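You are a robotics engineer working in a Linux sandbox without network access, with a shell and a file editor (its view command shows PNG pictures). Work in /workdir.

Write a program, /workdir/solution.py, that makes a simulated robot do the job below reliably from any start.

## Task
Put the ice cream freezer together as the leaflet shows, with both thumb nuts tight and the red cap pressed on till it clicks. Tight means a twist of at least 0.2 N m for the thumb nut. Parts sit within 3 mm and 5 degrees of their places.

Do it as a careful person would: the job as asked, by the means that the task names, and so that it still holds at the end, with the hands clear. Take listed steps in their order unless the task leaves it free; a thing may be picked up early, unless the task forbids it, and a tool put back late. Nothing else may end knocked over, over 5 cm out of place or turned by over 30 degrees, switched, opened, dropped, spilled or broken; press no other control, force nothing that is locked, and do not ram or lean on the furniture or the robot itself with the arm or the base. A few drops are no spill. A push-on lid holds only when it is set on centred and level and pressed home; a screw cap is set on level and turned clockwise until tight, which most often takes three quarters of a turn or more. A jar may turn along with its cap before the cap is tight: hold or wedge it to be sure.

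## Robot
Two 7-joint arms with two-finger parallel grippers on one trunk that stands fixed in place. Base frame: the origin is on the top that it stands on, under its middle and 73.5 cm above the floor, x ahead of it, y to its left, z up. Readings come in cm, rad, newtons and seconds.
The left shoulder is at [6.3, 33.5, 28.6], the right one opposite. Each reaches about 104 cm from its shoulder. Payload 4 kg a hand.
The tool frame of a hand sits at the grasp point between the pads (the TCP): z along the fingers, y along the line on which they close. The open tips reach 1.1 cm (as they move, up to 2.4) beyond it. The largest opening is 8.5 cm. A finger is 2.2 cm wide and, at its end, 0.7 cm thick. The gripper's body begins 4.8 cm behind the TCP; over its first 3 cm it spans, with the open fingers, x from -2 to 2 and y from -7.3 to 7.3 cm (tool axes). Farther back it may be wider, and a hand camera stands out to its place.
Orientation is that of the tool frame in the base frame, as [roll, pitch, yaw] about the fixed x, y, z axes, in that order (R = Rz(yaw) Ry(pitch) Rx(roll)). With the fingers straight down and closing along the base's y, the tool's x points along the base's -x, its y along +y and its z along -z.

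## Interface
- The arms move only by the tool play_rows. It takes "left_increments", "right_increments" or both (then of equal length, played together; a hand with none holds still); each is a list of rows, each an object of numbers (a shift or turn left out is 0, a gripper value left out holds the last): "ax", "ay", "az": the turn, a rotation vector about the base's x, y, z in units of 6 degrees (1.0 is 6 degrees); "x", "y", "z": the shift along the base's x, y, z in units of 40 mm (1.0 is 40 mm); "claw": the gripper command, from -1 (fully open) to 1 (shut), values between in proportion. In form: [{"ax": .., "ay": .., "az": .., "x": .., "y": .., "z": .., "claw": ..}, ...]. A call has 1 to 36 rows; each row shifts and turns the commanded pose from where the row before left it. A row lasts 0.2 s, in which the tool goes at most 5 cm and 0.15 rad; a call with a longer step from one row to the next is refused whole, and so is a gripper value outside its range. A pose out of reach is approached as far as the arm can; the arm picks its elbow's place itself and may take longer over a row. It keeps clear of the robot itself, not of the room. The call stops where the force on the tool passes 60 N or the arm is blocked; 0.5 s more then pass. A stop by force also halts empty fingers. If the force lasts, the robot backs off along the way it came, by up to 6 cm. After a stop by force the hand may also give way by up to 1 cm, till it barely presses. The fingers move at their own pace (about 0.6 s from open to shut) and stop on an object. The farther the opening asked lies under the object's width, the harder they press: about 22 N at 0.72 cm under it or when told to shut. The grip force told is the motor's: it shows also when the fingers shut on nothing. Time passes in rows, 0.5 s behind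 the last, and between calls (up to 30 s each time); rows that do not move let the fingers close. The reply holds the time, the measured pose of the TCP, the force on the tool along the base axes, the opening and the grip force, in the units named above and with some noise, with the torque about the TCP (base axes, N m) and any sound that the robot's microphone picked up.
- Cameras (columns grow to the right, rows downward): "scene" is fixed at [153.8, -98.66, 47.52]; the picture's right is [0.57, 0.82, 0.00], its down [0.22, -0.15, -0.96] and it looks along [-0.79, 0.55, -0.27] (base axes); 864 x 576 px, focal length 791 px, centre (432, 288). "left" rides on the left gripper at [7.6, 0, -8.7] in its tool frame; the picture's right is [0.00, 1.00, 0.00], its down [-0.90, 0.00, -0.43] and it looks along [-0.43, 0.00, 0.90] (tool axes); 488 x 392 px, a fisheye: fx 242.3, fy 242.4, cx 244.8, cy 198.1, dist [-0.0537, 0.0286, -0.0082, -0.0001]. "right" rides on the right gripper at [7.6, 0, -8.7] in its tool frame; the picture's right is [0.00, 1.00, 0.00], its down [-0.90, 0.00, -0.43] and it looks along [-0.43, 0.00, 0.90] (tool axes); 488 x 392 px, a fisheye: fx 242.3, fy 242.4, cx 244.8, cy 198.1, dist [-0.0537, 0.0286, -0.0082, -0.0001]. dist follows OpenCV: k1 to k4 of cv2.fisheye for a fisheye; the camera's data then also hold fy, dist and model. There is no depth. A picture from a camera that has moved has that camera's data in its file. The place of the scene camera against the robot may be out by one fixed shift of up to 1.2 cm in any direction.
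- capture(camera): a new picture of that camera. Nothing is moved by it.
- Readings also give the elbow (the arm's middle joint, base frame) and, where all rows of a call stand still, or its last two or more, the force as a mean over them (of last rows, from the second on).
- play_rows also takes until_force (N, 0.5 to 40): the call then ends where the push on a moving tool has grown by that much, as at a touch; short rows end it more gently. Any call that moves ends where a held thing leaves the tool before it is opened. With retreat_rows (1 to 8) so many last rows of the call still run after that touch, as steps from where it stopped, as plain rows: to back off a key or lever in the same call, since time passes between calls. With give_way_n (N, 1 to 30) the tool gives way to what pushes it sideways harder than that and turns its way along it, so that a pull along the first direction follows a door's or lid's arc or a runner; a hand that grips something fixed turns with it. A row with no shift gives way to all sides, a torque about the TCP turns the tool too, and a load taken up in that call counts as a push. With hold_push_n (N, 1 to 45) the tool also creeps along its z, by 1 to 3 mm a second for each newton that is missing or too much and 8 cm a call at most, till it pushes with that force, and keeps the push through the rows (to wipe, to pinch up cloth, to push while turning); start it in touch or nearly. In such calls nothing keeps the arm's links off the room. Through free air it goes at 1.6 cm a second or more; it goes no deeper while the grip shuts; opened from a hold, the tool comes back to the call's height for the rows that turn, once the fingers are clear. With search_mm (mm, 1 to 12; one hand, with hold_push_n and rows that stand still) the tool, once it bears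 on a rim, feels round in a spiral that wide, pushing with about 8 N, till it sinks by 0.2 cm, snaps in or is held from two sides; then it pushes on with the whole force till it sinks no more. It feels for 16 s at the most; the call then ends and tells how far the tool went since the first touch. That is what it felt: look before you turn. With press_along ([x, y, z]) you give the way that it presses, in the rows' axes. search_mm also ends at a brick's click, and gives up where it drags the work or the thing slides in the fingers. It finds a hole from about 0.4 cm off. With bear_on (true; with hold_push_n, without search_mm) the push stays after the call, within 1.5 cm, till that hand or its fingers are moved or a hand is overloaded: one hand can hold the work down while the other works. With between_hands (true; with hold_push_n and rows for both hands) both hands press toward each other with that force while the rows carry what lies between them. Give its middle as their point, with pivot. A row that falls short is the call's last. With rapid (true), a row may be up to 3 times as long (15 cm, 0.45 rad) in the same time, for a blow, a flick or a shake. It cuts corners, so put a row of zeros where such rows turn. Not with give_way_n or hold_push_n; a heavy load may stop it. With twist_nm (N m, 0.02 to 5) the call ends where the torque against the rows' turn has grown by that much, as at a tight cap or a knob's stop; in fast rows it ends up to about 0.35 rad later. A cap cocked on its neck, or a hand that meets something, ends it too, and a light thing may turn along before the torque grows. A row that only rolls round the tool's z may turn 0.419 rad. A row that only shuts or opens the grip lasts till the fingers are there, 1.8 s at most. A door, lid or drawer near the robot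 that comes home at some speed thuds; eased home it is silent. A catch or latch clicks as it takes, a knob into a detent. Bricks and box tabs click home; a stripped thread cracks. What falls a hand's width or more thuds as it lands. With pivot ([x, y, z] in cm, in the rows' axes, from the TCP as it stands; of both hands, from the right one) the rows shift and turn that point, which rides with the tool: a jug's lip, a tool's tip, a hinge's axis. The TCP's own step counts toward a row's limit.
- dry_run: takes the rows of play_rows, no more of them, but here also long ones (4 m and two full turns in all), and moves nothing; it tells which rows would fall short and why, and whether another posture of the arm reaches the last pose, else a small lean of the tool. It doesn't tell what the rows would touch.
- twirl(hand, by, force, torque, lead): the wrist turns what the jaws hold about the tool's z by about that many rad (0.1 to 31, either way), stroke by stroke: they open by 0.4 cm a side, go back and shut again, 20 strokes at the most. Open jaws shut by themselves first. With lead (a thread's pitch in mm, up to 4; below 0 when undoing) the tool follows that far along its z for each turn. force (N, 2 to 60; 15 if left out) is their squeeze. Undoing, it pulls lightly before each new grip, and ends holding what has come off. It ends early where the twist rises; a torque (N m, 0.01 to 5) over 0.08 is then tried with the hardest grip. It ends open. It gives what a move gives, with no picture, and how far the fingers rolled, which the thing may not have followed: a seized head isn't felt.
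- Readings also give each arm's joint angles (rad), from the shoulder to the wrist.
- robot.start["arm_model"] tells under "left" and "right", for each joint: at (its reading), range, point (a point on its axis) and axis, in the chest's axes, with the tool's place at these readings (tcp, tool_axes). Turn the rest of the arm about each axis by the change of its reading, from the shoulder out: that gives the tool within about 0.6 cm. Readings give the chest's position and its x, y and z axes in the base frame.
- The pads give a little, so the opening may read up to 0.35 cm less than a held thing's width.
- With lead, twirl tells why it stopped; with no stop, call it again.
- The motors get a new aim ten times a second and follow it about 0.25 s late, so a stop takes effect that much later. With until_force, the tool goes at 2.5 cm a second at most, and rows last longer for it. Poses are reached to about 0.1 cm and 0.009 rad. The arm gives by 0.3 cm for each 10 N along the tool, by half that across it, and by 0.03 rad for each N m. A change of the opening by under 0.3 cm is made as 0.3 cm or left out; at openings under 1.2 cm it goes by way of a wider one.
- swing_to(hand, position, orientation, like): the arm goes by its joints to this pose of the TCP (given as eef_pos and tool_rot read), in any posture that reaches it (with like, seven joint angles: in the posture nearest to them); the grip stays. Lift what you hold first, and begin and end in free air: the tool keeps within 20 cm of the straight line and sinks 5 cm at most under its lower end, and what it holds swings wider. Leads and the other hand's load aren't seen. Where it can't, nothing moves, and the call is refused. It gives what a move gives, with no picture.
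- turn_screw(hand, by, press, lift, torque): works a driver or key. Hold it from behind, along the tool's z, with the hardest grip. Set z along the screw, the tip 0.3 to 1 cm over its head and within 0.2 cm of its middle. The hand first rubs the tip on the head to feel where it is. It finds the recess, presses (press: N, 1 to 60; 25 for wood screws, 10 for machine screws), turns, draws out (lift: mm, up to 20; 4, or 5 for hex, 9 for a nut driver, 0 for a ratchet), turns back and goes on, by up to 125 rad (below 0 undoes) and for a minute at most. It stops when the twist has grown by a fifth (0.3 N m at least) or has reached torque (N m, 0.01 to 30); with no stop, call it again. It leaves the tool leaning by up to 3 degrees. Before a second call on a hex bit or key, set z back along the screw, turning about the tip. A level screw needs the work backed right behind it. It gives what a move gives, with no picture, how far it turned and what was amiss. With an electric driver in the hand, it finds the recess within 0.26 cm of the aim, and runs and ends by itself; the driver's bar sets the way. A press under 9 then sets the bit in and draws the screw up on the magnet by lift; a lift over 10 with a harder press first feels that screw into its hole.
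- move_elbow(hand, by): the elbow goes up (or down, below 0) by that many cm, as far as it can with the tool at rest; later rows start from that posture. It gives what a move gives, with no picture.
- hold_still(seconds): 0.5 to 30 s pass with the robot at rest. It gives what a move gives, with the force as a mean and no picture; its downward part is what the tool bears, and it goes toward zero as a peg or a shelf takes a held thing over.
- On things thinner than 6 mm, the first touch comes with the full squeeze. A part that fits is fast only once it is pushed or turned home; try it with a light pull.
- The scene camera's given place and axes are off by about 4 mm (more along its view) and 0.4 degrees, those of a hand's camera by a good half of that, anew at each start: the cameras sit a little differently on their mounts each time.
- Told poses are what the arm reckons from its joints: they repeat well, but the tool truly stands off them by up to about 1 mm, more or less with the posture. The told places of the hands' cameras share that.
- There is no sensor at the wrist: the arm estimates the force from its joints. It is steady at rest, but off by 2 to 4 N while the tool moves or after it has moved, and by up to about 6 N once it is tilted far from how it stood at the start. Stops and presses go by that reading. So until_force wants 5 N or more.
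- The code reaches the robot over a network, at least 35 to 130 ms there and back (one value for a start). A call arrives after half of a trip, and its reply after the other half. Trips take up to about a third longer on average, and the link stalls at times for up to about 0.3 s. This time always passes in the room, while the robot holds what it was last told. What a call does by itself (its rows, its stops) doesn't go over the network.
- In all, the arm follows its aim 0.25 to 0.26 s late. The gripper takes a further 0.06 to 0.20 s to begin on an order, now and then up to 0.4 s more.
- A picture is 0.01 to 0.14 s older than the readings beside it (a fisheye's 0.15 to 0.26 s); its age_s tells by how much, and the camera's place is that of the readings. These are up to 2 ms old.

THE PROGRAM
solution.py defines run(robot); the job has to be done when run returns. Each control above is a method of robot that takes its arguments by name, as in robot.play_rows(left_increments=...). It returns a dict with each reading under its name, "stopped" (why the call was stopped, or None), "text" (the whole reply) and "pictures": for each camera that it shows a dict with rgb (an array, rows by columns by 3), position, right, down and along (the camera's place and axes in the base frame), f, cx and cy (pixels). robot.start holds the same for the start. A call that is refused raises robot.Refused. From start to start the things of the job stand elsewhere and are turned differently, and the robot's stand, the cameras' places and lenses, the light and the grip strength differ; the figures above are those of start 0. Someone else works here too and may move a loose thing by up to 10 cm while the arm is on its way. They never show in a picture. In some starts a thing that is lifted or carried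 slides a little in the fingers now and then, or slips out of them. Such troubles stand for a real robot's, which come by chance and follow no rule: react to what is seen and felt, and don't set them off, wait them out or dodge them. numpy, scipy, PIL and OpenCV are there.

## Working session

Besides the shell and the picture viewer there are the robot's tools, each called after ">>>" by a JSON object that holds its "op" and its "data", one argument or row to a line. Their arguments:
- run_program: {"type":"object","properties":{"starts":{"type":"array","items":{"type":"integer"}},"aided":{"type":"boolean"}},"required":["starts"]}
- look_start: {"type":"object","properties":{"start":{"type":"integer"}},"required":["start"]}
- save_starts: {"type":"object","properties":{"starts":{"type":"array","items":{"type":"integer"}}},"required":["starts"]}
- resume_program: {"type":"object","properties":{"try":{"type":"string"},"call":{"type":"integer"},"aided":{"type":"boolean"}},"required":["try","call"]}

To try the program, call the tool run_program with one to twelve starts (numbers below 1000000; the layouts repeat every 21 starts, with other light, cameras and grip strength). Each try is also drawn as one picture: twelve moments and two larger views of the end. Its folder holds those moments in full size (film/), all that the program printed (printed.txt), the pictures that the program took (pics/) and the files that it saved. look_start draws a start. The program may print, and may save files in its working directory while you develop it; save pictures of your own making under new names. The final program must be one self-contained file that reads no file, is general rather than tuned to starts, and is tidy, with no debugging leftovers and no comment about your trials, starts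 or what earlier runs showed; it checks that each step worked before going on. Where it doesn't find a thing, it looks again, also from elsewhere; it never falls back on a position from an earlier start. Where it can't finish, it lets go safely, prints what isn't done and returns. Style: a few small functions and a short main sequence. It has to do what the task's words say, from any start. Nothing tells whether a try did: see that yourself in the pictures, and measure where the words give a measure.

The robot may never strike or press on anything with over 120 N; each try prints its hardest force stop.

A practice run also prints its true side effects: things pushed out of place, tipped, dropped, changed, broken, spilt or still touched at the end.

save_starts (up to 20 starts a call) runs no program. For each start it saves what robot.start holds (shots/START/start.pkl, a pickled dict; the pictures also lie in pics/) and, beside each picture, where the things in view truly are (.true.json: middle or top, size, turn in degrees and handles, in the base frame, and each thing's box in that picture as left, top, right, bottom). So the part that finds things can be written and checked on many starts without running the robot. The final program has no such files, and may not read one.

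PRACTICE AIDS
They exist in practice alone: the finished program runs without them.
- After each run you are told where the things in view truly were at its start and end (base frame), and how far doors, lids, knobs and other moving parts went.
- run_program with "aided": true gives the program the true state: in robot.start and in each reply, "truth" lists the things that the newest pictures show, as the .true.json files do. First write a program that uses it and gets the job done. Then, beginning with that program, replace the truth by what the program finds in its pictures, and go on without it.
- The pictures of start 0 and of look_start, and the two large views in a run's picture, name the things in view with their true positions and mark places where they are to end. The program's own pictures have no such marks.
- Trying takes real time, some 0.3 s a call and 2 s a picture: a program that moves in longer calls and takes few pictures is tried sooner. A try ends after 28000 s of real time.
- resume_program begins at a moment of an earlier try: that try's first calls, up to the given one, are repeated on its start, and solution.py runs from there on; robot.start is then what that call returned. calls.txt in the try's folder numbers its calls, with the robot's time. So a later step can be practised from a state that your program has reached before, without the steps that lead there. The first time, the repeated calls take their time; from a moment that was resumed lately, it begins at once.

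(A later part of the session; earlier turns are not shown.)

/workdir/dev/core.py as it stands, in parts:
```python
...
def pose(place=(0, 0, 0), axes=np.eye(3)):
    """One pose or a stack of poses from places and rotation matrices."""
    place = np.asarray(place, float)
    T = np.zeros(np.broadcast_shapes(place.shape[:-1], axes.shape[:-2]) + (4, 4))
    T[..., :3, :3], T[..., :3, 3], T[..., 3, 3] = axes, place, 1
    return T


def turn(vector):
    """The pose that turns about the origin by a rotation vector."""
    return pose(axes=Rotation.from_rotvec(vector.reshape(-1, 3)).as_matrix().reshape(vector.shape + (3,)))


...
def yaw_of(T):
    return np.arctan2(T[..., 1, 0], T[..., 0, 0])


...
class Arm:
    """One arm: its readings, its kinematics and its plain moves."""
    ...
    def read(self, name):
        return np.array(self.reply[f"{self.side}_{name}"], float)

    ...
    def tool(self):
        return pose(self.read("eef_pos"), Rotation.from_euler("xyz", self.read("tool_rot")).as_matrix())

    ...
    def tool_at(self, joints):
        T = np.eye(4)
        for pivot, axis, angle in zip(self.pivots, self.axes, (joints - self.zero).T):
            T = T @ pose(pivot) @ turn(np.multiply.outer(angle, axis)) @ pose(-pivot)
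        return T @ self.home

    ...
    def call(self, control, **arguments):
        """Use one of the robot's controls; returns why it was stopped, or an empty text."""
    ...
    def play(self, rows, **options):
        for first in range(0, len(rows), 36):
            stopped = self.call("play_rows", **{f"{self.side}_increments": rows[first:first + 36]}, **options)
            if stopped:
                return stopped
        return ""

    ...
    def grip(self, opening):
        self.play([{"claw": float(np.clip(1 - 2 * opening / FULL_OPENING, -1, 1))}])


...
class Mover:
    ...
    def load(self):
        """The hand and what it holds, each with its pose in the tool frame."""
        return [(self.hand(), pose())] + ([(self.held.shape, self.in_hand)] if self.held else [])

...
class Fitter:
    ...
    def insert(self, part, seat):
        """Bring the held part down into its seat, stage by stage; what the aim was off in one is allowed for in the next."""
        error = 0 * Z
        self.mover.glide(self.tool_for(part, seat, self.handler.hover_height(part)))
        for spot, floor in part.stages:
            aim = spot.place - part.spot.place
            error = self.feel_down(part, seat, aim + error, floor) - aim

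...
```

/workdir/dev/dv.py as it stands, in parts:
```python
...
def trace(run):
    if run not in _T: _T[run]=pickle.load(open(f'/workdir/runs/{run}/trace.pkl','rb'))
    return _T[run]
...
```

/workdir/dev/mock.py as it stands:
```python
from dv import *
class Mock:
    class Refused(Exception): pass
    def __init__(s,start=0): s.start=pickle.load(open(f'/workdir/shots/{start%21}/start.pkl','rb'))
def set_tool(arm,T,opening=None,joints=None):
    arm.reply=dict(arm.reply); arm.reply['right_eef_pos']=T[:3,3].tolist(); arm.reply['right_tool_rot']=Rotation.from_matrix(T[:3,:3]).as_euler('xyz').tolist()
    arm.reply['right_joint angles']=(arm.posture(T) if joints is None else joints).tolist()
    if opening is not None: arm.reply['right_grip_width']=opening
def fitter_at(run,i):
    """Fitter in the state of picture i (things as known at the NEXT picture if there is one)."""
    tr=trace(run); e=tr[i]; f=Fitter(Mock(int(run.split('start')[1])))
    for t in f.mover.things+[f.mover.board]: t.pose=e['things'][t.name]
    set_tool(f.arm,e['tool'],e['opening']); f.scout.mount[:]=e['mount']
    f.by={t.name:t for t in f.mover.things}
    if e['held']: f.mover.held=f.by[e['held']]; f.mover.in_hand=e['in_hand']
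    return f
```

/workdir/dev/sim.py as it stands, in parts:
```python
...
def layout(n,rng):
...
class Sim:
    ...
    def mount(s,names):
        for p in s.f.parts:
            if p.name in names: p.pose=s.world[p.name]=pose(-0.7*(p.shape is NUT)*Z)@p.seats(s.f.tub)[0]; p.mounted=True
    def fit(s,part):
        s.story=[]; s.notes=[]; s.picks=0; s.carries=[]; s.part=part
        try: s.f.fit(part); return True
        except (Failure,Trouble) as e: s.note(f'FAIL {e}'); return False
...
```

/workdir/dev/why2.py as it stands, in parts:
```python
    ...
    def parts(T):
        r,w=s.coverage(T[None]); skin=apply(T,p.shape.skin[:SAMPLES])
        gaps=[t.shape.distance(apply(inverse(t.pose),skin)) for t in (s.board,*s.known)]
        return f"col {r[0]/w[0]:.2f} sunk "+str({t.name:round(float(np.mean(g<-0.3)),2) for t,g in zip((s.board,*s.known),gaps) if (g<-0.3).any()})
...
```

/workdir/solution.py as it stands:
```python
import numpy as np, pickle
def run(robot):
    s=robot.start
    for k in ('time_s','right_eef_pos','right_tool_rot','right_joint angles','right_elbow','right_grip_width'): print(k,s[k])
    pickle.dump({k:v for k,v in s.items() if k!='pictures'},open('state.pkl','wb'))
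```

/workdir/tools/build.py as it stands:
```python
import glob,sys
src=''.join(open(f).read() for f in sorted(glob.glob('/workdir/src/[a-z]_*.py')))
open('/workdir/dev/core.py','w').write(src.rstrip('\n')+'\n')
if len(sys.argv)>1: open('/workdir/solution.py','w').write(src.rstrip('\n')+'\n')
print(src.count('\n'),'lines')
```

```bash
cd /workdir; cat dev/sim.py
```

```text
"""Kinematic stand-in: true poses instead of vision. sim.py MODE first last"""
import sys,json,core,traceback,warnings; warnings.simplefilter("ignore")
from mock import *
from collect import from_truth
def rest(shape,T,board,rng):
    pts=shape.cloud[::max(1,len(shape.cloud)//500)]; pts=np.vstack([pts,shape.corners]); com=shape.skin.mean(0)
    def drop(Ts):
        P=apply(Ts,pts); return pose((ground_height(board,P)-P[...,2]).max(-1)[...,None]*Z)@Ts
    h=lambda Ts: apply(Ts,com[None])[...,0,2]
    T=drop(T); sc=0.05
    for _ in range(400):
        c=apply(T,com[None])[0]; a=around(24,rng.random())
        C=drop(pose(c)@turn(sc*np.column_stack([np.cos(a),np.sin(a),0*a]))@pose(-c)@T); k=h(C).argmin()
        if h(C)[k]<h(T)-1e-5: T=C[k]
        else:
            sc/=2
            if sc<0.002: break
    return drop(level(T)) if tilt_of(T)<0.03 else T
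def layout(n,rng):
    th=json.load(open(f'/workdir/shots/{n}/pics/000_scene.true.json'))['things']; out={}; nuts=['first thumb nut','second thumb nut']
    for side in ('right','left'): th+=[t for t in json.load(open(f'/workdir/shots/{n}/pics/000_{side}.true.json'))['things'] if not any(u['name']==t['name'] and u.get('centre')==t.get('centre') for u in th)]
    for t in th:
        name=next((k for k,v in NAMES.items() if t['name'].startswith(v)),None) or (nuts.pop(0) if t['name'].startswith('thumb') else None)
        if name: out[name]=pose(t['centre'])@turn(np.radians(t['yaw'])*Z)@turn(np.radians(t['tilt'])*X)@(turn(rng.uniform(0,7)*Z) if name=='dasher' and t['tilt']>20 else pose())@pose(-SHAPE[name].middle)
    if 'board' not in out: out['board']=pose((52,-20.5,0))
    board=Thing('board',BOARD,out['board'])
    runs=sorted(glob.glob(f'/workdir/runs/03[1-9]_start{n}/trace.pkl'))
    for k in list(out):
        if k!='board' and tilt_of(out[k])>0.02:
            out[k]=rest(SHAPE[k],out[k],board,rng)
            if runs:
                for e in trace(runs[0].split('/')[-2]):
                    T=e['things'][k]
                    if T is not None and not e['held']==k and np.linalg.norm(apply(T,SHAPE[k].middle[None])-apply(out[k],SHAPE[k].middle[None]))<1.5 and tilt_of(T)>0.1: best=T
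                out[k]=locals().get('best',out[k]); best=None if 0 else out[k]; del best
    return out
def minnorm(arm,q,T):
    for _ in range(3):
        Ts=arm.tool_at(q+np.vstack([np.zeros(7),1e-4*np.eye(7)])); st=step_of(inverse(Ts[0])@np.concatenate([Ts[1:],T[None]]))
        d=np.linalg.lstsq(st[:7].T/1e-4,st[7],rcond=None)[0]; q=q+d*min(1,0.5/max(np.abs(d).max(),1e-9))
    return q
def links(arm,q):
    T=np.eye(4); out=[]
    for k,(pivot,axis,angle) in enumerate(zip(arm.pivots,arm.axes,q-arm.zero)):
        if k in (3,5): out.append(apply(T,pivot[None])[0])
        T=T@pose(pivot)@turn(angle*axis)@pose(-pivot)
    return out
def where():
    return '/'.join(f.name for f in traceback.extract_stack() if f.filename.endswith('core.py') and f.name not in ('fit','put_on','play','move','glide','follow'))
class Sim:
    def __init__(s,n,world,rng,verbose=False):
        s.f=f=Fitter(Mock(n)); s.world=world; s.rng=rng; s.notes=[]; s.v=verbose; s.picks=0; s.target=None; s.worst={}
        s.by={t.name:t for t in f.mover.things+[f.mover.board]}
        for k,t in s.by.items(): t.pose=world.get(k)
        arm,sc,h,m=f.arm,f.scout,f.handler,f.mover
        arm.reply=dict(arm.reply,stopped=None,text=''); set_tool(arm,pose((35,-25,34))@DOWN,8.5)
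        def go(T,joints=None): set_tool(arm,T,None,joints); s.watch()
        def call(control,**k):
            if control=='play_rows':
                for r in k['right_increments']:
                    if 'claw' in r:
                        o=(1-r['claw'])/2*8.5; arm.reply['right_grip_width']=s.width if o<0.1 and s.target else o; continue
                    T=arm.tool; T=pose(T[:3,3]+4*np.array([r['x'],r['y'],r['z']]),(turn(np.radians(6*np.array([r['ax'],r['ay'],r['az']])))@T)[:3,:3])
                    q=minnorm(arm,arm.read('joint angles'),T)
                    if abs(q[2])>0.9: s.note('drift '+where())
                    if q[3]<0.05: s.note('overreach')
                    if (np.abs(q)>arm.limits[:,1]+0.02).any(): s.note(f'joint limit {np.flatnonzero(np.abs(q)>arm.limits[:,1]+0.02)} '+where())
                    go(T,q)
            if control=='swing_to':
                for q in np.linspace(arm.read('joint angles'),k['like'],8)[1:]: go(arm.tool_at(q),q)
                go(pose(k['position'],Rotation.from_euler('xyz',k['orientation']).as_matrix()),np.array(k['like']))
            if control=='move_elbow':
                q=arm.read('joint angles'); s.elbows+=1
                for _ in range(60):
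                    Ts=arm.tool_at(q+np.vstack([np.zeros(7),1e-4*np.eye(7)])); n=np.linalg.svd(step_of(inverse(Ts[0])@Ts[1:]).T)[2][-1]
                    c=max((minnorm(arm,q+sg*0.08*n,arm.tool) for sg in (1,-1)),key=lambda c:links(arm,c)[0][2])
                    if links(arm,c)[0][2]<links(arm,q)[0][2]+0.05: break
                    q=c
                go(arm.tool,q)
            if control=='twirl':
                s.note(f'twirl tilt {np.degrees(lean_of(arm.tool)):.0f}') if lean_of(arm.tool)>0.01 else 0
                return 'rose to the torque'
            if s.v=='q': print('        ',control,arm.tool[:3,3].round(0),arm.read('joint angles').round(1),arm.posture(arm.tool).round(1),where())
            return ''
        arm.call=call
        class V:
            def __init__(v): v.eye=apply(arm.tool,CAMERA[None])[0]
        sc.snap=lambda: V()
        sc.search=lambda t,views,near=None,**k: (0.7,world[t.name])
        def track(t,*a,**k): sc.update(t,world[t.name]); return True
        sc.track=track; sc.gauge_load=lambda *a,**k: None
        pick,release,lower=h.pick,h.release,h.lower
        def pick2(part,k):
            s.target,s.width=part,part.widths[k]; s.picks+=1
            s.say(f'pick {part.name} at {part.centre.round(0)} tilt {np.degrees(tilt_of(part.pose)):.0f} k {k} cost {part.costs[k]:.1f} w {part.widths[k]} lean {np.degrees(lean_of(part.grasps[k])):.0f} tool {np.degrees(lean_of(part.pose@part.grasps[k])):.0f}')
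            try: pick(part,k)
            finally: s.target=None
        def release2():
            part=m.held; release()
            if part:
                world[part.name]=part.pose=part.pose if f.lies_in_seat(part) and 0 else part.pose
                if abs(part.pose[2,3]-f.tub.pose[2,3]-part.height)<0.7 and np.linalg.norm((part.pose-part.seats(f.tub)[0])[:2,3])<0.5: world[part.name]=part.pose=pose((f.tub.pose[2,3]+part.height-part.pose[2,3])*Z)@part.pose
                else:
                    s.say(f'  set down at {part.centre.round(0)} tilt {np.degrees(tilt_of(part.pose)):.0f} foot {apply(part.pose,part.shape.corners)[:,2].min():.1f} tool {np.degrees(lean_of(arm.tool)):.0f}')
                    world[part.name]=rest(part.shape,part.pose,m.board,rng)
        h.pick,h.release=pick2,release2
        seated,tighten=f.check_seated,f.tighten; s.rise=0
        def check(part):
            world[part.name]=pose((f.tub.pose[2,3]+part.height+s.rise-world[part.name][2,3])*Z)@world[part.name]
            return seated(part)
        def tighten2(nut):
            s.rise=-0.7
            try: return tighten(nut)
            finally: s.rise=0
        f.check_seated,f.tighten=check,tighten2
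        follow=m.follow
        def follow2(legs):
            if m.held and legs:
                top=max(l[2,3] for l in legs if l.ndim==2) if any(l.ndim==2 for l in legs) else 99; sw=sum(l.ndim==1 for l in legs)
                ex=max([m.exposure(l).max() for l in legs[:-1] if l.ndim==2]+[0]); s.say(f'  carry top {top:.0f} swings {sw} exposure {ex:.0f}')
                s.carries.append(('M' if m.headroom(legs[-1] if legs[-1].ndim==2 else arm.tool_at(legs[-1]))>-4 else 'h' if sw or top>arm.tool[2,3]+16 else 'l')+'~'*sw)
            follow(legs)
        m.follow=follow2
        clicks=iter([False]+[True]*99); f.has_clicked=lambda: next(clicks)
        core.print=lambda x: s.note('! '+x[:45]+' '+'/'.join(f.name for f in traceback.extract_tb(sys.exc_info()[2]) if f.filename.endswith('core.py'))[11:])
    def say(s,x):
        s.story.append(x)
        if s.v: print('     ',x,flush=True)
    story=[]; elbows=0; near=False; part=None
    def note(s,x):
        if x not in s.notes: s.notes.append(x); s.say(x)
    def watch(s):
        arm,m=s.f.arm,s.f.mover; T=arm.tool; q=arm.read('joint angles')
        wrist=T[:3,3]-HAND_LENGTH*T[:3,2]
        if wrist[2]<32:
            P=np.linspace(wrist,links(arm,q)[0],10)
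            g=min(np.linalg.norm(apply(t.pose,t.shape.cloud[::4])[:,None]-P,axis=2).min() for t in m.standing())-5
            if g<0.5: s.note('forearm close')
        if m.headroom(T)<0 and not s.target and not (s.part.shape is CAP and np.linalg.norm((T[:3,3]-s.f.tub.centre)[:2])<2):
            g=Obstacles(m.board,[t for t in m.standing() if t is not s.part]+m.fixed).gap(m.hand(),T)
            if g<-0.15 and not any('HITS' in x for x in s.notes): s.note(f'HAND HITS {g:.1f} at {(T[:3,3]-s.f.tub.centre).round(0)} '+where())
    def mount(s,names):
        for p in s.f.parts:
            if p.name in names: p.pose=s.world[p.name]=pose(-0.7*(p.shape is NUT)*Z)@p.seats(s.f.tub)[0]; p.mounted=True
    def fit(s,part):
        s.story=[]; s.notes=[]; s.picks=0; s.carries=[]; s.part=part
        try: s.f.fit(part); return True
        except (Failure,Trouble) as e: s.note(f'FAIL {e}'); return False
def whole(n,v):
    rng=np.random.default_rng(n); s=Sim(n,layout(n,rng),rng,v); t0=time.time(); out=[]
    for k,p in enumerate(s.f.parts):
        if p.pose is None: s.mount([p.name]); out.append(f'{p.name[:6]}:?'); continue
        ok=s.fit(p); out.append(f'{p.name[:3]}:{"".join(s.carries)}'+(str(s.notes) if s.notes else ''))
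        if not ok: s.f.mover.held=None; s.mount([p.name]); set_tool(s.f.arm,pose((35,-25,34))@DOWN,8.5)
    print(n,' '.join(out),f'elbows {s.elbows} {time.time()-t0:.0f}s',flush=True)
def random_case(seed,v,only=None):
    rng=np.random.default_rng(seed); n=seed%21; W=layout(n,rng); s=Sim(n,W,rng,v); t0=time.time(); k=rng.integers(8) if only is None else only; p=s.f.parts[k]; s.mount([q.name for q in s.f.parts[:k]])
    if p.pose is None: return
    for _ in range(200):
        c=p.centre+rng.random()*(s.f.tub.centre-p.centre)*rng.integers(2)+np.append(rng.uniform(-8,8,2),0)
        R=pose(axes=Rotation.random(1,rng).as_matrix()[0]) if rng.random()<0.6 else turn(rng.uniform(0,7)*Z)
        T=rest(p.shape,pose(c)@R@pose(-p.shape.middle),s.f.mover.board,rng); P=apply(T,p.shape.cloud)
        if -39<c[1]<-3 and -5<c[0]<95 and min(t.shape.distance(apply(inverse(t.pose),P)).min() for t in s.f.scout.others(p))>0.3 and np.linalg.norm((c-s.f.tub.centre)[:2])>9: break
    else: return
    W[p.name]=p.pose=T; d=f'{seed} L{n} {p.name} at {p.centre.round(0)} tilt {np.degrees(tilt_of(T)):.0f}'
    ok=s.fit(p); print('ok  ' if ok else 'FAIL',d,''.join(s.carries),[x[:60] for x in s.notes if not x.startswith('FAIL')],f'{time.time()-t0:.0f}s',flush=True)
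if __name__=='__main__':
    mode=sys.argv[1]; ids=eval(sys.argv[2]); v=sys.argv[3] if len(sys.argv)>3 else False
    for i in ids:
        try: whole(i,v) if mode=='whole' else random_case(i,v,None if mode=='random' else int(mode))
        except Exception: print(i,traceback.format_exc()[-500:]); break
```

>>> {"op": "resume_program", "data": {
  "try": "039_start76",
  "call": 675
}}

```text
start 76: the program ran to its end; ended at 1644 s after 0 calls; force stops 0; side effects: churn nut1 is still touched; picture: runs/042_start76/film.png
truly, at the start (base frame, cm): pine freezer tub middle [54.5, -23.7, 10.0], turned 177.0 degrees; cream can middle [36.1, -24.7, 7.3], turned -93.0 degrees; dasher middle [29.9, -7.7, 10.3], turned -63.0 degrees; can lid middle [22.9, -34.1, 2.4], turned -83.0 degrees; top bridge middle [75.5, -15.6, 2.3], turned -66.0 degrees; freezer crank middle [85.7, -32.8, 4.1], turned 88.0 degrees; thumb nut middle [71.9, -36.9, 2.0], turned 178.0 degrees; thumb nut middle [49.6, -36.9, 2.0], turned -160.0 degrees; crank cap middle [38.5, -10.1, 2.1], turned 153.0 degrees; blue pastry board middle [52.6, -20.6, 0.6], turned 0.0 degrees; leaflet middle [70.7, 14.1, 13.3], turned 20.0 degrees; mill crank middle [43.0, 45.9, 39.7], turned to 0.0 degrees (shut 0.0, open 360.0)
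truly, at the end (base frame, cm): pine freezer tub middle [54.0, -22.9, 10.0], turned 175.0 degrees; cream can middle [54.1, -23.0, 8.7], turned -136.0 degrees; dasher middle [54.1, -22.9, 12.1], turned 175.0 degrees; can lid middle [54.1, -23.0, 15.2], turned -152.0 degrees; top bridge middle [54.0, -23.0, 17.5], turned -5.0 degrees; freezer crank middle [85.8, -32.8, 4.1], turned 88.0 degrees; thumb nut middle [44.2, -22.1, 18.1], turned 158.0 degrees; thumb nut middle [76.4, -14.8, 25.2], turned -17.0 degrees; crank cap middle [38.5, -10.1, 2.1], turned 153.0 degrees; mill crank middle [43.0, 45.9, 39.7], turned to 0.0 degrees (shut 0.0, open 360.0); leaflet middle [70.7, 14.1, 13.3], turned 20.0 degrees; blue pastry board middle [52.7, -20.6, 0.6], turned 0.0 degrees; hand coffee mill middle [43.0, 52.0, 26.5], turned -90.0 degrees; grounds drawer middle [40.7, 52.0, 19.8], slid to -0.0 (shut 0.0, open 8.0)
truly, parts that move: mill crank turns from 0 (shut) to 360 (open) degrees: 0 at the start, 0 to 0 on the way, 0 at the end; grounds drawer slides from 0 (shut) to 80 (open) mm: -0 at the start, -0 to -0 on the way, -0 at the end
time_s 1644.2
right_eef_pos [74.92, -14.53, 26.76]
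right_tool_rot [-3.128, -0.873, -0.215]
right_joint angles [0.754, 0.642, 0.476, 1.511, 0.611, 0.38, -1.173]
right_elbow [25.02, -15.99, 62.09]
right_grip_width 2.64
```

>>> {"op": "resume_program", "data": {
  "try": "039_start76",
  "call": 676
}}

```text
start 76: the program ran to its end; ended at 1653 s after 0 calls; force stops 0; side effects: churn nut1 is still touched; picture: runs/043_start76/film.png
truly, at the start (base frame, cm): pine freezer tub middle [54.5, -23.7, 10.0], turned 177.0 degrees; cream can middle [36.1, -24.7, 7.3], turned -93.0 degrees; dasher middle [29.9, -7.7, 10.3], turned -63.0 degrees; can lid middle [22.9, -34.1, 2.4], turned -83.0 degrees; top bridge middle [75.5, -15.6, 2.3], turned -66.0 degrees; freezer crank middle [85.7, -32.8, 4.1], turned 88.0 degrees; thumb nut middle [71.9, -36.9, 2.0], turned 178.0 degrees; thumb nut middle [49.6, -36.9, 2.0], turned -160.0 degrees; crank cap middle [38.5, -10.1, 2.1], turned 153.0 degrees; blue pastry board middle [52.6, -20.6, 0.6], turned 0.0 degrees; leaflet middle [70.7, 14.1, 13.3], turned 20.0 degrees; mill crank middle [43.0, 45.9, 39.7], turned to 0.0 degrees (shut 0.0, open 360.0)
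truly, at the end (base frame, cm): pine freezer tub middle [54.0, -22.9, 10.0], turned 175.0 degrees; cream can middle [54.1, -23.0, 8.7], turned -136.0 degrees; dasher middle [54.1, -22.9, 12.1], turned 175.0 degrees; can lid middle [54.1, -23.0, 15.2], turned -152.0 degrees; top bridge middle [54.0, -23.0, 17.5], turned -5.0 degrees; freezer crank middle [85.8, -32.8, 4.1], turned 88.0 degrees; thumb nut middle [44.2, -22.1, 18.1], turned 158.0 degrees; thumb nut middle [69.9, -8.6, 6.3], turned -17.0 degrees; crank cap middle [38.5, -10.1, 2.1], turned 153.0 degrees; blue pastry board middle [52.7, -20.6, 0.6], turned 0.0 degrees; leaflet middle [70.7, 14.1, 13.3], turned 20.0 degrees; mill crank middle [43.0, 45.9, 39.7], turned to 0.0 degrees (shut 0.0, open 360.0); hand coffee mill middle [43.0, 52.0, 26.5], turned -90.0 degrees; grounds drawer middle [40.7, 52.0, 19.8], slid to -0.0 (shut 0.0, open 8.0)
truly, parts that move: mill crank turns from 0 (shut) to 360 (open) degrees: 0 at the start, 0 to 0 on the way, 0 at the end; grounds drawer slides from 0 (shut) to 80 (open) mm: -0 at the start, -0 to -0 on the way, -0 at the end
time_s 1653.2
right_eef_pos [68.42, -8.28, 7.85]
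right_tool_rot [-3.128, -0.871, -0.206]
right_joint angles [1.148, 1.066, 0.857, 1.735, 0.485, -0.009, -1.536]
right_elbow [21.92, 0.51, 48.49]
right_grip_width 2.64
```

>>> {"op": "resume_program", "data": {
  "try": "039_start76",
  "call": 677
}}

```text
start 76: the program ran to its end; ended at 1658 s after 0 calls; force stops 0; side effects: churn nut1 is still touched; picture: runs/044_start76/film.png
truly, at the start (base frame, cm): pine freezer tub middle [54.5, -23.7, 10.0], turned 177.0 degrees; cream can middle [36.1, -24.7, 7.3], turned -93.0 degrees; dasher middle [29.9, -7.7, 10.3], turned -63.0 degrees; can lid middle [22.9, -34.1, 2.4], turned -83.0 degrees; top bridge middle [75.5, -15.6, 2.3], turned -66.0 degrees; freezer crank middle [85.7, -32.8, 4.1], turned 88.0 degrees; thumb nut middle [71.9, -36.9, 2.0], turned 178.0 degrees; thumb nut middle [49.6, -36.9, 2.0], turned -160.0 degrees; crank cap middle [38.5, -10.1, 2.1], turned 153.0 degrees; blue pastry board middle [52.6, -20.6, 0.6], turned 0.0 degrees; leaflet middle [70.7, 14.1, 13.3], turned 20.0 degrees; mill crank middle [43.0, 45.9, 39.7], turned to 0.0 degrees (shut 0.0, open 360.0)
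truly, at the end (base frame, cm): pine freezer tub middle [54.0, -22.9, 10.0], turned 175.0 degrees; cream can middle [54.1, -23.0, 8.7], turned -136.0 degrees; dasher middle [54.1, -22.9, 12.1], turned 175.0 degrees; can lid middle [54.1, -23.0, 15.2], turned -152.0 degrees; top bridge middle [54.0, -23.0, 17.5], turned -5.0 degrees; freezer crank middle [85.8, -32.8, 4.1], turned 88.0 degrees; thumb nut middle [44.2, -22.1, 18.1], turned 158.0 degrees; thumb nut middle [69.8, -8.6, 6.3], turned -17.0 degrees; crank cap middle [38.5, -10.1, 2.1], turned 153.0 degrees; blue pastry board middle [52.7, -20.6, 0.6], turned 0.0 degrees; leaflet middle [70.7, 14.1, 13.3], turned 20.0 degrees; mill crank middle [43.0, 45.9, 39.7], turned to 0.0 degrees (shut 0.0, open 360.0); hand coffee mill middle [43.0, 52.0, 26.5], turned -90.0 degrees; grounds drawer middle [40.7, 52.0, 19.8], slid to -0.0 (shut 0.0, open 8.0)
truly, parts that move: mill crank turns from 0 (shut) to 360 (open) degrees: 0 at the start, 0 to 0 on the way, 0 at the end; grounds drawer slides from 0 (shut) to 80 (open) mm: -0 at the start, -0 to -0 on the way, -0 at the end
time_s 1658.5
right_eef_pos [68.34, -8.26, 7.87]
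right_tool_rot [-3.126, -0.871, -0.208]
right_joint angles [1.15, 1.066, 0.859, 1.737, 0.483, -0.009, -1.536]
right_elbow [21.82, 0.51, 48.49]
right_grip_width 2.64
```

```bash
cd /workdir; python tools/build.py x >/dev/null; cat > dev/stuck.py <<'E'
from sim import *
def case(q,v=False):
    rng=np.random.default_rng(0); W=layout(76%21,rng)
    W['tub']=pose((54,-22.9,1.2))@turn(np.radians(175)*Z); W['second thumb nut']=pose((69.4,-8.4,1.2))
    s=Sim(76%21,W,rng,v); s.mount([p.name for p in s.f.parts[:5]]); q=np.array(q); set_tool(s.f.arm,s.f.arm.tool_at(q),4.2,q)
    print(s.fit(s.f.parts[5]),s.notes)
case([1.297,1.052,0.925,1.869,0.408,-0.044,-1.536],'q' if len(sys.argv)>1 else False)
case([2.051,0.565,1.227,2.037,0.494,0.555,-1.569])
E
cd dev; OMP_NUM_THREADS=1 python stuck.py | cut -c1-300; grep -n twirl ../runs/039_start68/calls.txt; ls ../runs/039_start68/film
```

```text
False ['! second thumb nut: there is no free way for th locate/examine/close_ups/views_of/face/follow/some_way', 'drift get_clear/release', 'FAIL all tries with the second thumb nut went wrong']
False ['! second thumb nut: there is no free way for th locate/examine/close_ups/views_of/face/follow/some_way', 'FAIL all tries with the second thumb nut went wrong']
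337:337 791.6 s twirl
338:338 851.1 s twirl
339:339 903.5 s twirl
340:340 916.5 s twirl
341:341 928.9 s twirl
342:342 935.0 s twirl
379:379 1002.3 s twirl
380:380 1014.7 s twirl
485:485 1313.0 s twirl
486:486 1375.9 s twirl
487:487 1439.9 s twirl
488:488 1452.0 s twirl
00_0s.png
01_45s.png
02_125s.png
03_179s.png
04_267s.png
05_386s.png
06_541s.png
07_792s.png
08_1117s.png
09_1313s.png
10_1598s.png
11_1787s.png
```

```bash
cd /workdir; cat > solution.py <<'E'
def run(robot):
    print(robot.start['text'][:900])
E
grep -h "twirl" runs/038_start4[25]/log.txt | cut -c1-260 | head -20
```

```text
[ 783.5  956 #364]       ~ twirl ['fingers rolled: 14.992', 'strokes: 6'] 
[ 848.6 1024 #365]       ~ twirl ['fingers rolled: 14.137', 'strokes: 6'] 
[ 916.3 1076 #366]       ~ twirl ['fingers rolled: 8.308', 'strokes: 5'] the twist at the wrist rose to the torque asked for
[ 969.6 1082 #367]       ~ twirl ['fingers rolled: 0.401', 'strokes: 1'] 
[ 975.7 1093 #368]       ~ twirl ['fingers rolled: 0.017', 'strokes: 2'] the twist at the wrist rose to the torque asked for
[1133.5 1231 #442]       ~ twirl ['fingers rolled: 14.992', 'strokes: 6'] 
[1195.2 1293 #443]       ~ twirl ['fingers rolled: 14.992', 'strokes: 6'] 
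[1265.8 1335 #444]       ~ twirl ['fingers rolled: 7.906', 'strokes: 5'] the twist at the wrist rose to the torque asked for
[1315.8 1345 #445]       ~ twirl ['fingers rolled: 0.14', 'strokes: 2'] the twist at the wrist rose to the torque asked for
[1571.9 1698 #719]       ~ twirl ['fingers rolled: 14.992', 'strokes: 6'] 
[1637.2 1743 #720]       ~ twirl ['fingers rolled: 13.963', 'strokes: 5'] 
[1700.0 1784 #721]       ~ twirl ['fingers rolled: 8.762', 'strokes: 5'] the twist at the wrist rose to the torque asked for
[1752.8 1789 #722]       ~ twirl ['fingers rolled: 0.401', 'strokes: 1'] 
[1758.0 1800 #723]       ~ twirl ['fingers rolled: 0.017', 'strokes: 2'] the twist at the wrist rose to the torque asked for
[2127.1 2140 #913]       ~ twirl ['fingers rolled: 14.992', 'strokes: 6'] 
[2190.2 2187 #914]       ~ twirl ['fingers rolled: 13.963', 'strokes: 5'] 
[2251.1 2229 #915]       ~ twirl ['fingers rolled: 8.762', 'strokes: 5'] the twist at the wrist rose to the torque asked for
[2303.6 2234 #916]       ~ twirl ['fingers rolled: 0.401', 'strokes: 1'] 
[2309.0 2246 #917]       ~ twirl ['fingers rolled: 0.017', 'strokes: 2'] the twist at the wrist rose to the torque asked for
[2364.9 2274 #945]       ~ twirl ['fingers rolled: 0.0', 'strokes: 2'] the twist at the wrist rose to the torque asked for
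```

>>> {"op": "resume_program", "data": {
  "try": "039_start68",
  "call": 339
}}

```text
start 68: the program ran to its end; ended at 903 s after 0 calls; force stops 0; side effects: none; picture: runs/045_start68/film.png
truly, at the start (base frame, cm): pine freezer tub middle [64.0, -11.6, 10.0], turned 5.0 degrees; cream can middle [38.9, -20.6, 7.3], turned 154.0 degrees; dasher middle [26.8, -8.1, 10.3], turned 150.0 degrees; can lid middle [16.4, -23.5, 2.4], turned 180.0 degrees; top bridge middle [73.3, -25.3, 2.3], turned -2.0 degrees; freezer crank middle [81.7, -36.3, 4.1], turned -91.0 degrees; thumb nut middle [62.5, -39.5, 1.3], turned -111.0 degrees; thumb nut middle [56.9, -33.5, 2.0], turned 165.0 degrees; crank cap middle [41.9, -29.1, 2.1], turned -20.0 degrees; leaflet middle [66.5, 15.5, 13.3], turned -16.0 degrees; blue pastry board middle [49.6, -21.0, 0.6], turned -2.0 degrees; mill crank middle [43.0, 45.9, 39.7], turned to 0.0 degrees (shut 0.0, open 360.0)
truly, at the end (base frame, cm): pine freezer tub middle [63.9, -11.6, 10.0], turned 4.0 degrees; cream can middle [63.9, -11.6, 8.7], turned 85.0 degrees; dasher middle [63.8, -11.6, 12.1], turned -176.0 degrees; can lid middle [63.9, -11.5, 15.2], turned 118.0 degrees; top bridge middle [63.9, -11.5, 17.5], turned 4.0 degrees; freezer crank middle [81.7, -36.3, 4.1], turned -91.0 degrees; thumb nut middle [62.5, -39.5, 1.3], turned -111.0 degrees; thumb nut middle [54.0, -12.3, 18.1], turned -177.0 degrees; crank cap middle [41.9, -29.1, 2.1], turned -20.0 degrees; blue pastry board middle [49.6, -21.0, 0.6], turned -2.0 degrees; mill crank middle [43.0, 45.9, 39.7], turned to 0.0 degrees (shut 0.0, open 360.0); leaflet middle [66.5, 15.5, 13.3], turned -16.0 degrees; green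 cutting board middle [51.0, -11.5, -14.5], turned 0.0 degrees; hand coffee mill middle [43.0, 52.0, 26.5], turned -90.0 degrees
truly, parts that move: mill crank turns from 0 (shut) to 360 (open) degrees: 0 at the start, 0 to 0 on the way, 0 at the end
time_s: 903.5
left_eef_pos: [40.0, 23.97, 45.98]
left_tool_rot: [-3.14, 0.003, -3.141]
left_contact_force: [1.2, -1.4, 0.1]
left_mean force: [1.17, -1.32, 0.22]
left_wrist_torque: [0.22, 0.09, -0.05]
left_grip_width: 8.5
left_gripper_force: 0.1
left_joint angles: [0.234, 0.103, -0.023, 1.26, 0.0, 1.775, 2.885]
left_elbow: [10.29, 32.49, 70.41]
right_eef_pos: [54.02, -12.26, 20.08]
right_tool_rot: [3.136, 0.014, -1.609]
right_contact_force: [0.1, 2.5, 0.8]
right_mean force: [0.03, 2.61, 0.79]
right_wrist_torque: [-0.52, 0.0, 0.1]
right_grip_width: 4.21
right_gripper_force: 0.1
right_joint angles: [0.611, 0.602, 0.367, 1.4, -0.237, 1.182, -1.822]
right_elbow: [25.99, -19.7, 63.1]
chest position: [0.0, 0.02, 28.57]
chest axes: [[1.0, 0.0, 0.0], [0.0, 1.0, 0.0], [0.0, 0.0, 1.0]]
fingers rolled: 8.762
strokes: 5
stopped: the twist at the wrist rose to the torque asked for
```

>>> {"op": "resume_program", "data": {
  "try": "039_start68",
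  "call": 340
}}

```text
start 68: the program ran to its end; ended at 917 s after 0 calls; force stops 0; side effects: none; picture: runs/046_start68/film.png
truly, at the start (base frame, cm): pine freezer tub middle [64.0, -11.6, 10.0], turned 5.0 degrees; cream can middle [38.9, -20.6, 7.3], turned 154.0 degrees; dasher middle [26.8, -8.1, 10.3], turned 150.0 degrees; can lid middle [16.4, -23.5, 2.4], turned 180.0 degrees; top bridge middle [73.3, -25.3, 2.3], turned -2.0 degrees; freezer crank middle [81.7, -36.3, 4.1], turned -91.0 degrees; thumb nut middle [62.5, -39.5, 1.3], turned -111.0 degrees; thumb nut middle [56.9, -33.5, 2.0], turned 165.0 degrees; crank cap middle [41.9, -29.1, 2.1], turned -20.0 degrees; leaflet middle [66.5, 15.5, 13.3], turned -16.0 degrees; blue pastry board middle [49.6, -21.0, 0.6], turned -2.0 degrees; mill crank middle [43.0, 45.9, 39.7], turned to 0.0 degrees (shut 0.0, open 360.0)
truly, at the end (base frame, cm): pine freezer tub middle [63.9, -12.7, 10.0], turned -6.0 degrees; cream can middle [64.0, -12.7, 8.7], turned 76.0 degrees; dasher middle [64.0, -12.6, 12.1], turned 175.0 degrees; can lid middle [64.1, -12.6, 15.2], turned 109.0 degrees; top bridge middle [64.0, -12.6, 17.5], turned -6.0 degrees; freezer crank middle [81.7, -36.3, 4.1], turned -91.0 degrees; thumb nut middle [62.5, -39.5, 1.3], turned -111.0 degrees; thumb nut middle [54.1, -11.7, 18.1], turned 156.0 degrees; crank cap middle [41.9, -29.1, 2.1], turned -20.0 degrees; blue pastry board middle [49.6, -21.0, 0.6], turned -2.0 degrees; mill crank middle [43.0, 45.9, 39.7], turned to 0.0 degrees (shut 0.0, open 360.0); leaflet middle [66.5, 15.5, 13.3], turned -16.0 degrees; green cutting board middle [51.0, -11.5, -14.5], turned 0.0 degrees; hand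 coffee mill middle [43.0, 52.0, 26.5], turned -90.0 degrees; grounds drawer middle [40.7, 52.0, 19.8], slid to -0.0 (shut 0.0, open 8.0)
truly, parts that move: mill crank turns from 0 (shut) to 360 (open) degrees: 0 at the start, 0 to 0 on the way, 0 at the end; grounds drawer slides from 0 (shut) to 80 (open) mm: -0 at the start, -0 to -0 on the way, -0 at the end
time_s: 916.5
left_eef_pos: [40.0, 23.97, 45.98]
left_tool_rot: [-3.14, 0.003, -3.141]
left_contact_force: [1.3, -1.3, 0.3]
left_mean force: [1.13, -1.31, 0.19]
left_wrist_torque: [0.24, 0.12, -0.04]
left_grip_width: 8.5
left_gripper_force: 0.1
left_joint angles: [0.234, 0.103, -0.023, 1.26, 0.0, 1.775, 2.885]
left_elbow: [10.29, 32.49, 70.41]
right_eef_pos: [54.07, -11.87, 20.17]
right_tool_rot: [3.136, 0.014, -2.072]
right_contact_force: [-3.7, 0.7, -0.8]
right_mean force: [-2.85, 0.81, -0.57]
right_wrist_torque: [-0.35, -0.43, -0.07]
right_grip_width: 4.06
right_gripper_force: 0.1
right_joint angles: [0.686, 0.614, 0.482, 1.401, -0.305, 1.19, -2.238]
right_elbow: [25.39, -18.0, 62.8]
chest position: [0.0, 0.02, 28.57]
chest axes: [[1.0, 0.0, 0.0], [0.0, 1.0, 0.0], [0.0, 0.0, 1.0]]
fingers rolled: 0.401
strokes: 2
```

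```bash
cd /workdir; cat > solution.py <<'E'
import sys; sys.path.insert(0,'/workdir/dev')
from core import *
np.set_printoptions(precision=3,suppress=True)
def run(robot):
    a=Arm(robot,'right'); y0=yaw_of(a.tool)
    def rd(tag):
        a.call('hold_still',seconds=1.0)
        print(tag,'yaw',round(np.degrees(y0-yaw_of(a.tool)),1),'at',a.tool[:3,3],'F',a.read('contact_force'),'T',a.read('wrist_torque'),'grip',a.opening,a.read('gripper_force'))
    rd('open'); rd('open'); a.grip(0); rd('shut')
    for k in range(14):
        a.play([{'az':-0.25},{'az':-0.25}]); rd(k)
    a.grip(4.2); rd('open'); rd('open')
E
```

```text
(no output)
```

>>> {"op": "resume_program", "data": {
  "try": "039_start68",
  "call": 339
}}

```text
start 68: the program ran to its end; ended at 949 s after 35 calls; force stops 0; side effects: none; picture: runs/047_start68/film.png
truly, at the start (base frame, cm): pine freezer tub middle [64.0, -11.6, 10.0], turned 5.0 degrees; cream can middle [38.9, -20.6, 7.3], turned 154.0 degrees; dasher middle [26.8, -8.1, 10.3], turned 150.0 degrees; can lid middle [16.4, -23.5, 2.4], turned 180.0 degrees; top bridge middle [73.3, -25.3, 2.3], turned -2.0 degrees; freezer crank middle [81.7, -36.3, 4.1], turned -91.0 degrees; thumb nut middle [62.5, -39.5, 1.3], turned -111.0 degrees; thumb nut middle [56.9, -33.5, 2.0], turned 165.0 degrees; crank cap middle [41.9, -29.1, 2.1], turned -20.0 degrees; leaflet middle [66.5, 15.5, 13.3], turned -16.0 degrees; blue pastry board middle [49.6, -21.0, 0.6], turned -2.0 degrees; mill crank middle [43.0, 45.9, 39.7], turned to 0.0 degrees (shut 0.0, open 360.0)
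truly, at the end (base frame, cm): pine freezer tub middle [64.1, -11.7, 10.0], turned 2.0 degrees; cream can middle [64.2, -11.7, 8.7], turned 83.0 degrees; dasher middle [64.1, -11.6, 12.1], turned -178.0 degrees; can lid middle [64.2, -11.6, 15.2], turned 116.0 degrees; top bridge middle [64.1, -11.6, 17.5], turned 2.0 degrees; freezer crank middle [81.7, -36.3, 4.1], turned -91.0 degrees; thumb nut middle [62.5, -39.5, 1.3], turned -111.0 degrees; thumb nut middle [54.2, -12.0, 18.1], turned 165.0 degrees; crank cap middle [41.9, -29.1, 2.1], turned -20.0 degrees; blue pastry board middle [49.6, -21.0, 0.6], turned -2.0 degrees; mill crank middle [43.0, 45.9, 39.7], turned to 0.0 degrees (shut 0.0, open 360.0); leaflet middle [66.5, 15.5, 13.3], turned -16.0 degrees; green cutting board middle [51.0, -11.5, -14.5], turned 0.0 degrees; hand coffee mill middle [43.0, 52.0, 26.5], turned -90.0 degrees; grounds drawer middle [40.7, 52.0, 19.8], slid to -0.0 (shut 0.0, open 8.0)
truly, parts that move: mill crank turns from 0 (shut) to 360 (open) degrees: 0 at the start, 0 to 0 on the way, 0 at the end; grounds drawer slides from 0 (shut) to 80 (open) mm: -0 at the start, -0 to -0 on the way, -0 at the end
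open yaw 0.0 at [ 54.02 -12.26  20.08] F [-0.1  2.8  0.9] T [-0.56 -0.03  0.1 ] grip 4.21 0.0
open yaw 0.0 at [ 54.02 -12.26  20.08] F [0.1 2.5 0.9] T [-0.52  0.    0.11] grip 4.21 0.0
shut yaw -0.1 at [ 54.02 -12.27  20.09] F [0.2 2.1 1. ] T [-0.49  0.04  0.16] grip 2.69 28.9
0 yaw 2.7 at [ 54.02 -12.27  20.09] F [-0.2  0.3 -0.8] T [-0.15  0.02  0.09] grip 2.69 28.4
1 yaw 5.7 at [ 54.02 -12.26  20.09] F [-1.7 -1.1  0.5] T [ 0.02 -0.27  0.11] grip 2.69 28.5
2 yaw 8.6 at [ 54.   -12.25  20.09] F [-2.5  2.3  1.2] T [-0.49 -0.16  0.07] grip 2.69 28.6
3 yaw 11.6 at [ 54.   -12.19  20.07] F [-0.7  2.2  0.1] T [-0.32  0.02  0.06] grip 2.69 28.9
4 yaw 14.3 at [ 54.02 -12.17  20.07] F [-2.4  3.1  1.1] T [-0.32 -0.16  0.19] grip 2.69 29.6
5 yaw 17.5 at [ 54.04 -12.16  20.06] F [-5.5  3.1  1. ] T [-0.28 -0.32  0.24] grip 2.69 28.8
6 yaw 20.3 at [ 54.02 -12.19  20.05] F [-0.7  4.1 -0.8] T [-0.14  0.01  0.1 ] grip 2.73 29.4
7 yaw 23.7 at [ 54.   -12.2   20.05] F [0.6 1.8 1.5] T [-0.36  0.02  0.24] grip 2.77 29.3
8 yaw 26.5 at [ 53.98 -12.19  20.04] F [-1.9  0.7  1.5] T [-0.09  0.06  0.29] grip 2.77 28.6
9 yaw 29.6 at [ 53.97 -12.22  20.03] F [-2.7  2.  -0.7] T [-0.3   0.04  0.26] grip 2.77 29.2
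10 yaw 32.4 at [ 53.97 -12.24  20.03] F [-3.5  2.5  1.2] T [-0.34 -0.23  0.34] grip 2.81 28.7
11 yaw 35.6 at [ 53.98 -12.21  20.03] F [-4.2  1.9 -0.6] T [-0.2  -0.46  0.2 ] grip 2.81 28.6
12 yaw 39.0 at [ 53.95 -12.25  20.04] F [-1.1  0.6  0.8] T [-0.32 -0.06  0.11] grip 2.81 28.6
13 yaw 41.9 at [ 53.97 -12.2   20.04] F [-3.8  2.2  0.7] T [-0.35 -0.31  0.21] grip 2.77 28.9
open yaw 41.9 at [ 54.05 -12.22  20.09] F [0.8 0.6 0.6] T [-0.3   0.1   0.13] grip 4.21 0.0
open yaw 41.9 at [ 54.05 -12.22  20.09] F [0.9 0.7 0.4] T [-0.32  0.1   0.12] grip 4.21 0.1
```

```bash
cd /workdir; python - <<'E'
import pickle
tr=pickle.load(open('runs/038_start42/trace.pkl','rb'))
for t in tr[-1]['truth']:
    if 'nut' in t['name'] or 'cap' in t['name']: print(t)
E
grep -l -i -E "torque|twist" runs/0[0-2]*/solution.py 2>/dev/null | sed 's/_start.*//' | uniq | tr '\n' ' '; echo; ls dev tmp | tr '\n' ' ' | cut -c1-1500
```

```text
{'name': 'thumb nut', 'centre': [40.9, -16.6, 18.1], 'size': [2.6, 2.6, 1.5], 'yaw': -168.0, 'tilt': 0, 'foot_top_z': [17.4, 18.9]}
{'name': 'thumb nut', 'centre': [60.6, -17.4, 18.1], 'size': [2.6, 2.6, 1.5], 'yaw': -61.0, 'tilt': 0, 'foot_top_z': [17.4, 18.9]}
{'name': 'crank cap', 'centre': [50.9, -17.2, 21.2], 'size': [2.0, 2.0, 1.8], 'yaw': -27.0, 'tilt': 0, 'foot_top_z': [20.3, 22.1]}
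runs/011 runs/014 runs/016 runs/018 runs/019 runs/020 runs/021 runs/022 
dev: __pycache__ cal.py collect.py core.py dimfit.py dims.py dv.py lib0.py mock.py probe.py regauge.py rehard.py resurvey.py sim.py stress.py stuck.py tracer.py vis.py why.py why2.py  tmp: a.png b.png colours.pkl e1.py fit0.pkl fit1.pkl fit18.pkl fit19.pkl fit2.pkl fit20.pkl fit3.pkl fit4.pkl fit6.pkl fit7.pkl fit8.pkl mount.npy o1 o2 s.txt s00_tub.png s01_tub.png s02_tub.png s03_tub.png s04_tub.png s05_tubin.png s06_tubin.png s07_stud.png s08_stud.png s09_can.png s1.txt s10_can.png s11_dashtop.png s12_dashtop.png s13_dashtop.png s14_dashtop.png s15_lid.png s16_cap.png s17_cap.png s18_nut.png s19_nut.png s2.txt s20_bridge.png s21_crank.png s22_crank.png s45.pkl sheet0.png sheet1.png sheet2.png sheet3.png src_030 src_031 src_032 src_035 src_038 src_039 
```

```bash
cd /workdir; for r in 011 014 016; do for d in runs/${r}_*; do echo "== $d"; grep -n -i -E "torque|twist" $d/solution.py | cut -c1-170 | head -6; head -c 1500 $d/printed.txt; done; done 2>/dev/null | head -90; ls runs | sed 's/_start.*//' | uniq -c | head -30 | tr '\n' ' '
```

```text
== runs/011_start30
35:            say(b,b.up(robot.twirl(hand=h,by=3.0,force=15,torque=0.3,lead=1.5))); tell(b,'nut','tub','bridge'); look(b,h,'twirl')
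dict_keys(['stopped', 'text', 'time_s', 'left_eef_pos', 'left_tool_rot', 'left_contact_force', 'left_wrist_torque', 'left_grip_width', 'left_gripper_force', 'left_joint angles', 'left_elbow', 'right_eef_pos', 'right_tool_rot', 'right_contact_force', 'right_wrist_torque', 'right_grip_width', 'right_gripper_force', 'right_joint angles', 'right_elbow', 'chest position', 'chest axes', 'taken', 'truth', 'pictures', 'arm_model'])
go right [ 51.18 -17.09  30.  ] err [0.01 0.01 0.03] [0. 0. 0.] F [-1.3, -1.2, -3.7] q [ 0.32  0.42 -0.03  1.35  0.01  1.38 -0.34]
grip 5 -> 4.96 0.0
travel right [ 66.  -19.6  30. ] err [-0.13  0.05 -0.06] [-0.06  0.19 -0.03] F [-0.9, -0.8, -0.8] q [ 0.23  0.8   0.03  0.68 -0.02  1.67 -0.38] plan [ 0.25  0.8   0.11  0.68 -0.08  1.67 -0.36]
no IK [ 76.8 -19.6  14. ]
go right [ 76.8 -19.6   7.2] err [0.06 0.06 0.05] [-0.07  0.13 -0.03] F [-1.7, 0.3, -0.1] q [ 0.19  1.32  0.04  0.28 -0.04  1.54 -0.35]
go right [ 76.8 -19.6   4.2] err [ 0.01  0.01 -0.06] [-0.07  0.13  0.09] F [-0.9, -0.3, -0.5] q [ 0.19  1.33  0.04  0.35 -0.04  1.46 -0.35]
go right [ 76.8 -19.6   4.2] err [-0.07 -0.09 -0.05] [ 0.29 -0.22 -0.03] F [-0.7, 0.2, -1.3] q [ 0.19  1.31  0.04  0.4  -0.04  1.43 -0.35]
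grip 0 -> 3.2 23.7
     >  pos [ 76.74 -19.67   4.19] F [-1.2, 0.5, -2.7] T [-0.01, -0.12, -0.07] w 3.2 23.7 t 157.0
go right [ 76.8 -19.6   7.2] err [ 0.01 -0.02 -0.03] [ 0.   -0.12  0.03] F [-0.9, -0.8, -3.8] q [ 0.19  1.31  0.04  0.31 -0.04  1.52 -0.35]
go right [ 76.8 -19.6  14. ] er== runs/014_start30
15:            print('PECK',dx,dy,da,p1,np.degrees(vr(R1@down(np.pi).T)),b.st[h+'_contact_force'],b.st[h+'_wrist_torque'],t['centre'],t['yaw'],br['centre'],br['foot_top_z
go right [ 50.97 -17.07  22.11] err [-0.06 -0.03 -0.06] [-0.26  0.29 -0.17] F [-1.5, -0.4, -4.8] q [ 0.48  0.48  0.21  1.53 -0.1   1.16 -0.25]
   stopped: stopped in row 7 (right hand): the force on the tool changed by as much as was asked; the commanded pose now lies on the row's line, as far along as the tool got
PECK 0 0 0 [ 51.   -17.    21.49] [-0.02 -0.    0.29] [-2.2, -1.3, -3.3] [0.2, -0.36, 0.12] [51.0, -17.1, 10.0] 0.0 [51.0, -17.0, 19.6] [18.4, 20.7]
   stopped: stopped in row 7 (right hand): the force on the tool changed by as much as was asked; the commanded pose now lies on the row's line, as far along as the tool got
PECK 0 0 0.5 [ 51.01 -17.1   21.5 ] [-0.02 -0.    0.29] [-1.2, -1.9, -2.1] [0.28, -0.19, 0.09] [51.0, -17.1, 10.0] 0.0 [51.0, -17.1, 19.6] [18.5, 20.7]
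   stopped: stopped in row 8 (right hand): the force on the tool changed by as much as was asked; the commanded pose now lies on the row's line, as far along as the tool got
PECK 0 0 -0.5 [ 51.   -17.06  21.49] [-0.02  0.   -0.11] [-1.3, -0.4, -3.2] [0.2, -0.26, 0.06] [51.0, -17.1, 10.0] 0.0 [51.0, -17.1, 19.6] [18.5, 20.7]
   stopped: stopped in row 8 (right hand): the force on the tool changed by as much as was asked; the commanded pose now lies on the row's line, as far along as the tool got
PECK 0 0 1 [ 51.   -17.04  21.5 ] [0.03 0.   0.8 ] [-2.8, -0.5, -3.8] [-0.01, -0.5, 0.0] [51.0, -17.1, 10.0] 0.0 [51.0, -17.1, 19.6] [18.5, 20.7]
   stopped: stopped in row 5 (right hand): the force on the to== runs/016_start30
24:            r=b.up(robot.twirl(hand=h,by=3.0,force=15,torque=0.3,lead=1.5)); say(b,r); tell(b,'nut','tub'); look(b,h,'twirl')
     > the right tool went since the first touch: [-0.14, -0.33, -2.06] | stopped in row 2 (right hand): it sank and bears again, or is held from two sides; the commanded pose is now the measured one pos [ 50.84 -17.39  19.43] F [-0.4, -0.7, -4.6] T [0.19, -0.07, 0.05] w 3.2 23.4 t 198.1
grip 5 -> 4.99 0.1
go right [ 50.85 -17.4   27.44] err [-0.02  0.   -0.02] [-0.   -0.11 -0.  ] F [-1.4, -0.8, -3.3] q [ 0.48  0.43  0.22  1.43 -0.08  1.3  -0.29]
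   truth pine freezer tub [50.9, -17.4, 10.0] -1.0 0 [1.2, 18.8]
   truth cream can [50.9, -17.5, 8.7] -1.0 0 [2.6, 14.8]
   truth dasher [50.8, -17.5, 12.1] -2.0 0 [3.0, 21.2]
   truth can lid [50.8, -17.5, 15.2] 74.0 0 [14.0, 16.3]
   truth top bridge [50.9, -17.4, 17.5] 178.0 0 [16.4, 18.6]
go right [ 50.86 -17.38  30.  ] err [-0.06 -0.01  0.05] [ 0.17 -0.01 -0.  ] F [-1.3, -0.6, -3.2] q [ 0.48  0.41  0.22  1.36 -0.07  1.38 -0.3 ]
grip 4 -> 3.97 0.2
travel right [ 63.3 -34.7  30. ] err [ 0.07 -0.01 -0.05] [-0.09  0.23  0.23] F [-2.1, 1.1, -2.3] q [ 0.07  0.67  0.23  0.93 -0.14  1.56  0.12] plan [-0.03  0.66  0.    0.93 -0.    1.55  0.03]
travel right [ 63.3 -34.7  30. ] err [-0.02  0.04  0.02] [ 0.2  -0.29 -0.4 ] F [-2.6, 1.0, -1.6] q [ 0.07  0.66  0.24  0.95 -0.15  1.54  0.11] plan [-0.03  0.66  0.    0.93 -0.    1.55  0.03]
go right [ 63.3 -34.7   7. ] err [-0.03 -0.07 -0.01] [-0.09 -0.    0.23] F [-1.5, 0.5, -1.9] q [ 0.08  0.86  0.21  1.34 -0.19  0.96  0.17]
go right [ 63.3 -34.7   4. ] err [ 0.   -0.02 -0.09] [-0.09  0.   -0.      1 003       1 004       1 005       1 006       1 007       1 008       1 009       1 010       1 011       1 012       1 013       1 014       1 015       1 016       1 017       1 018       1 019       1 020       1 021       1 022       1 023       1 024       1 025       1 026       1 027       3 028      12 029       4 030      12 031      12 032 
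```

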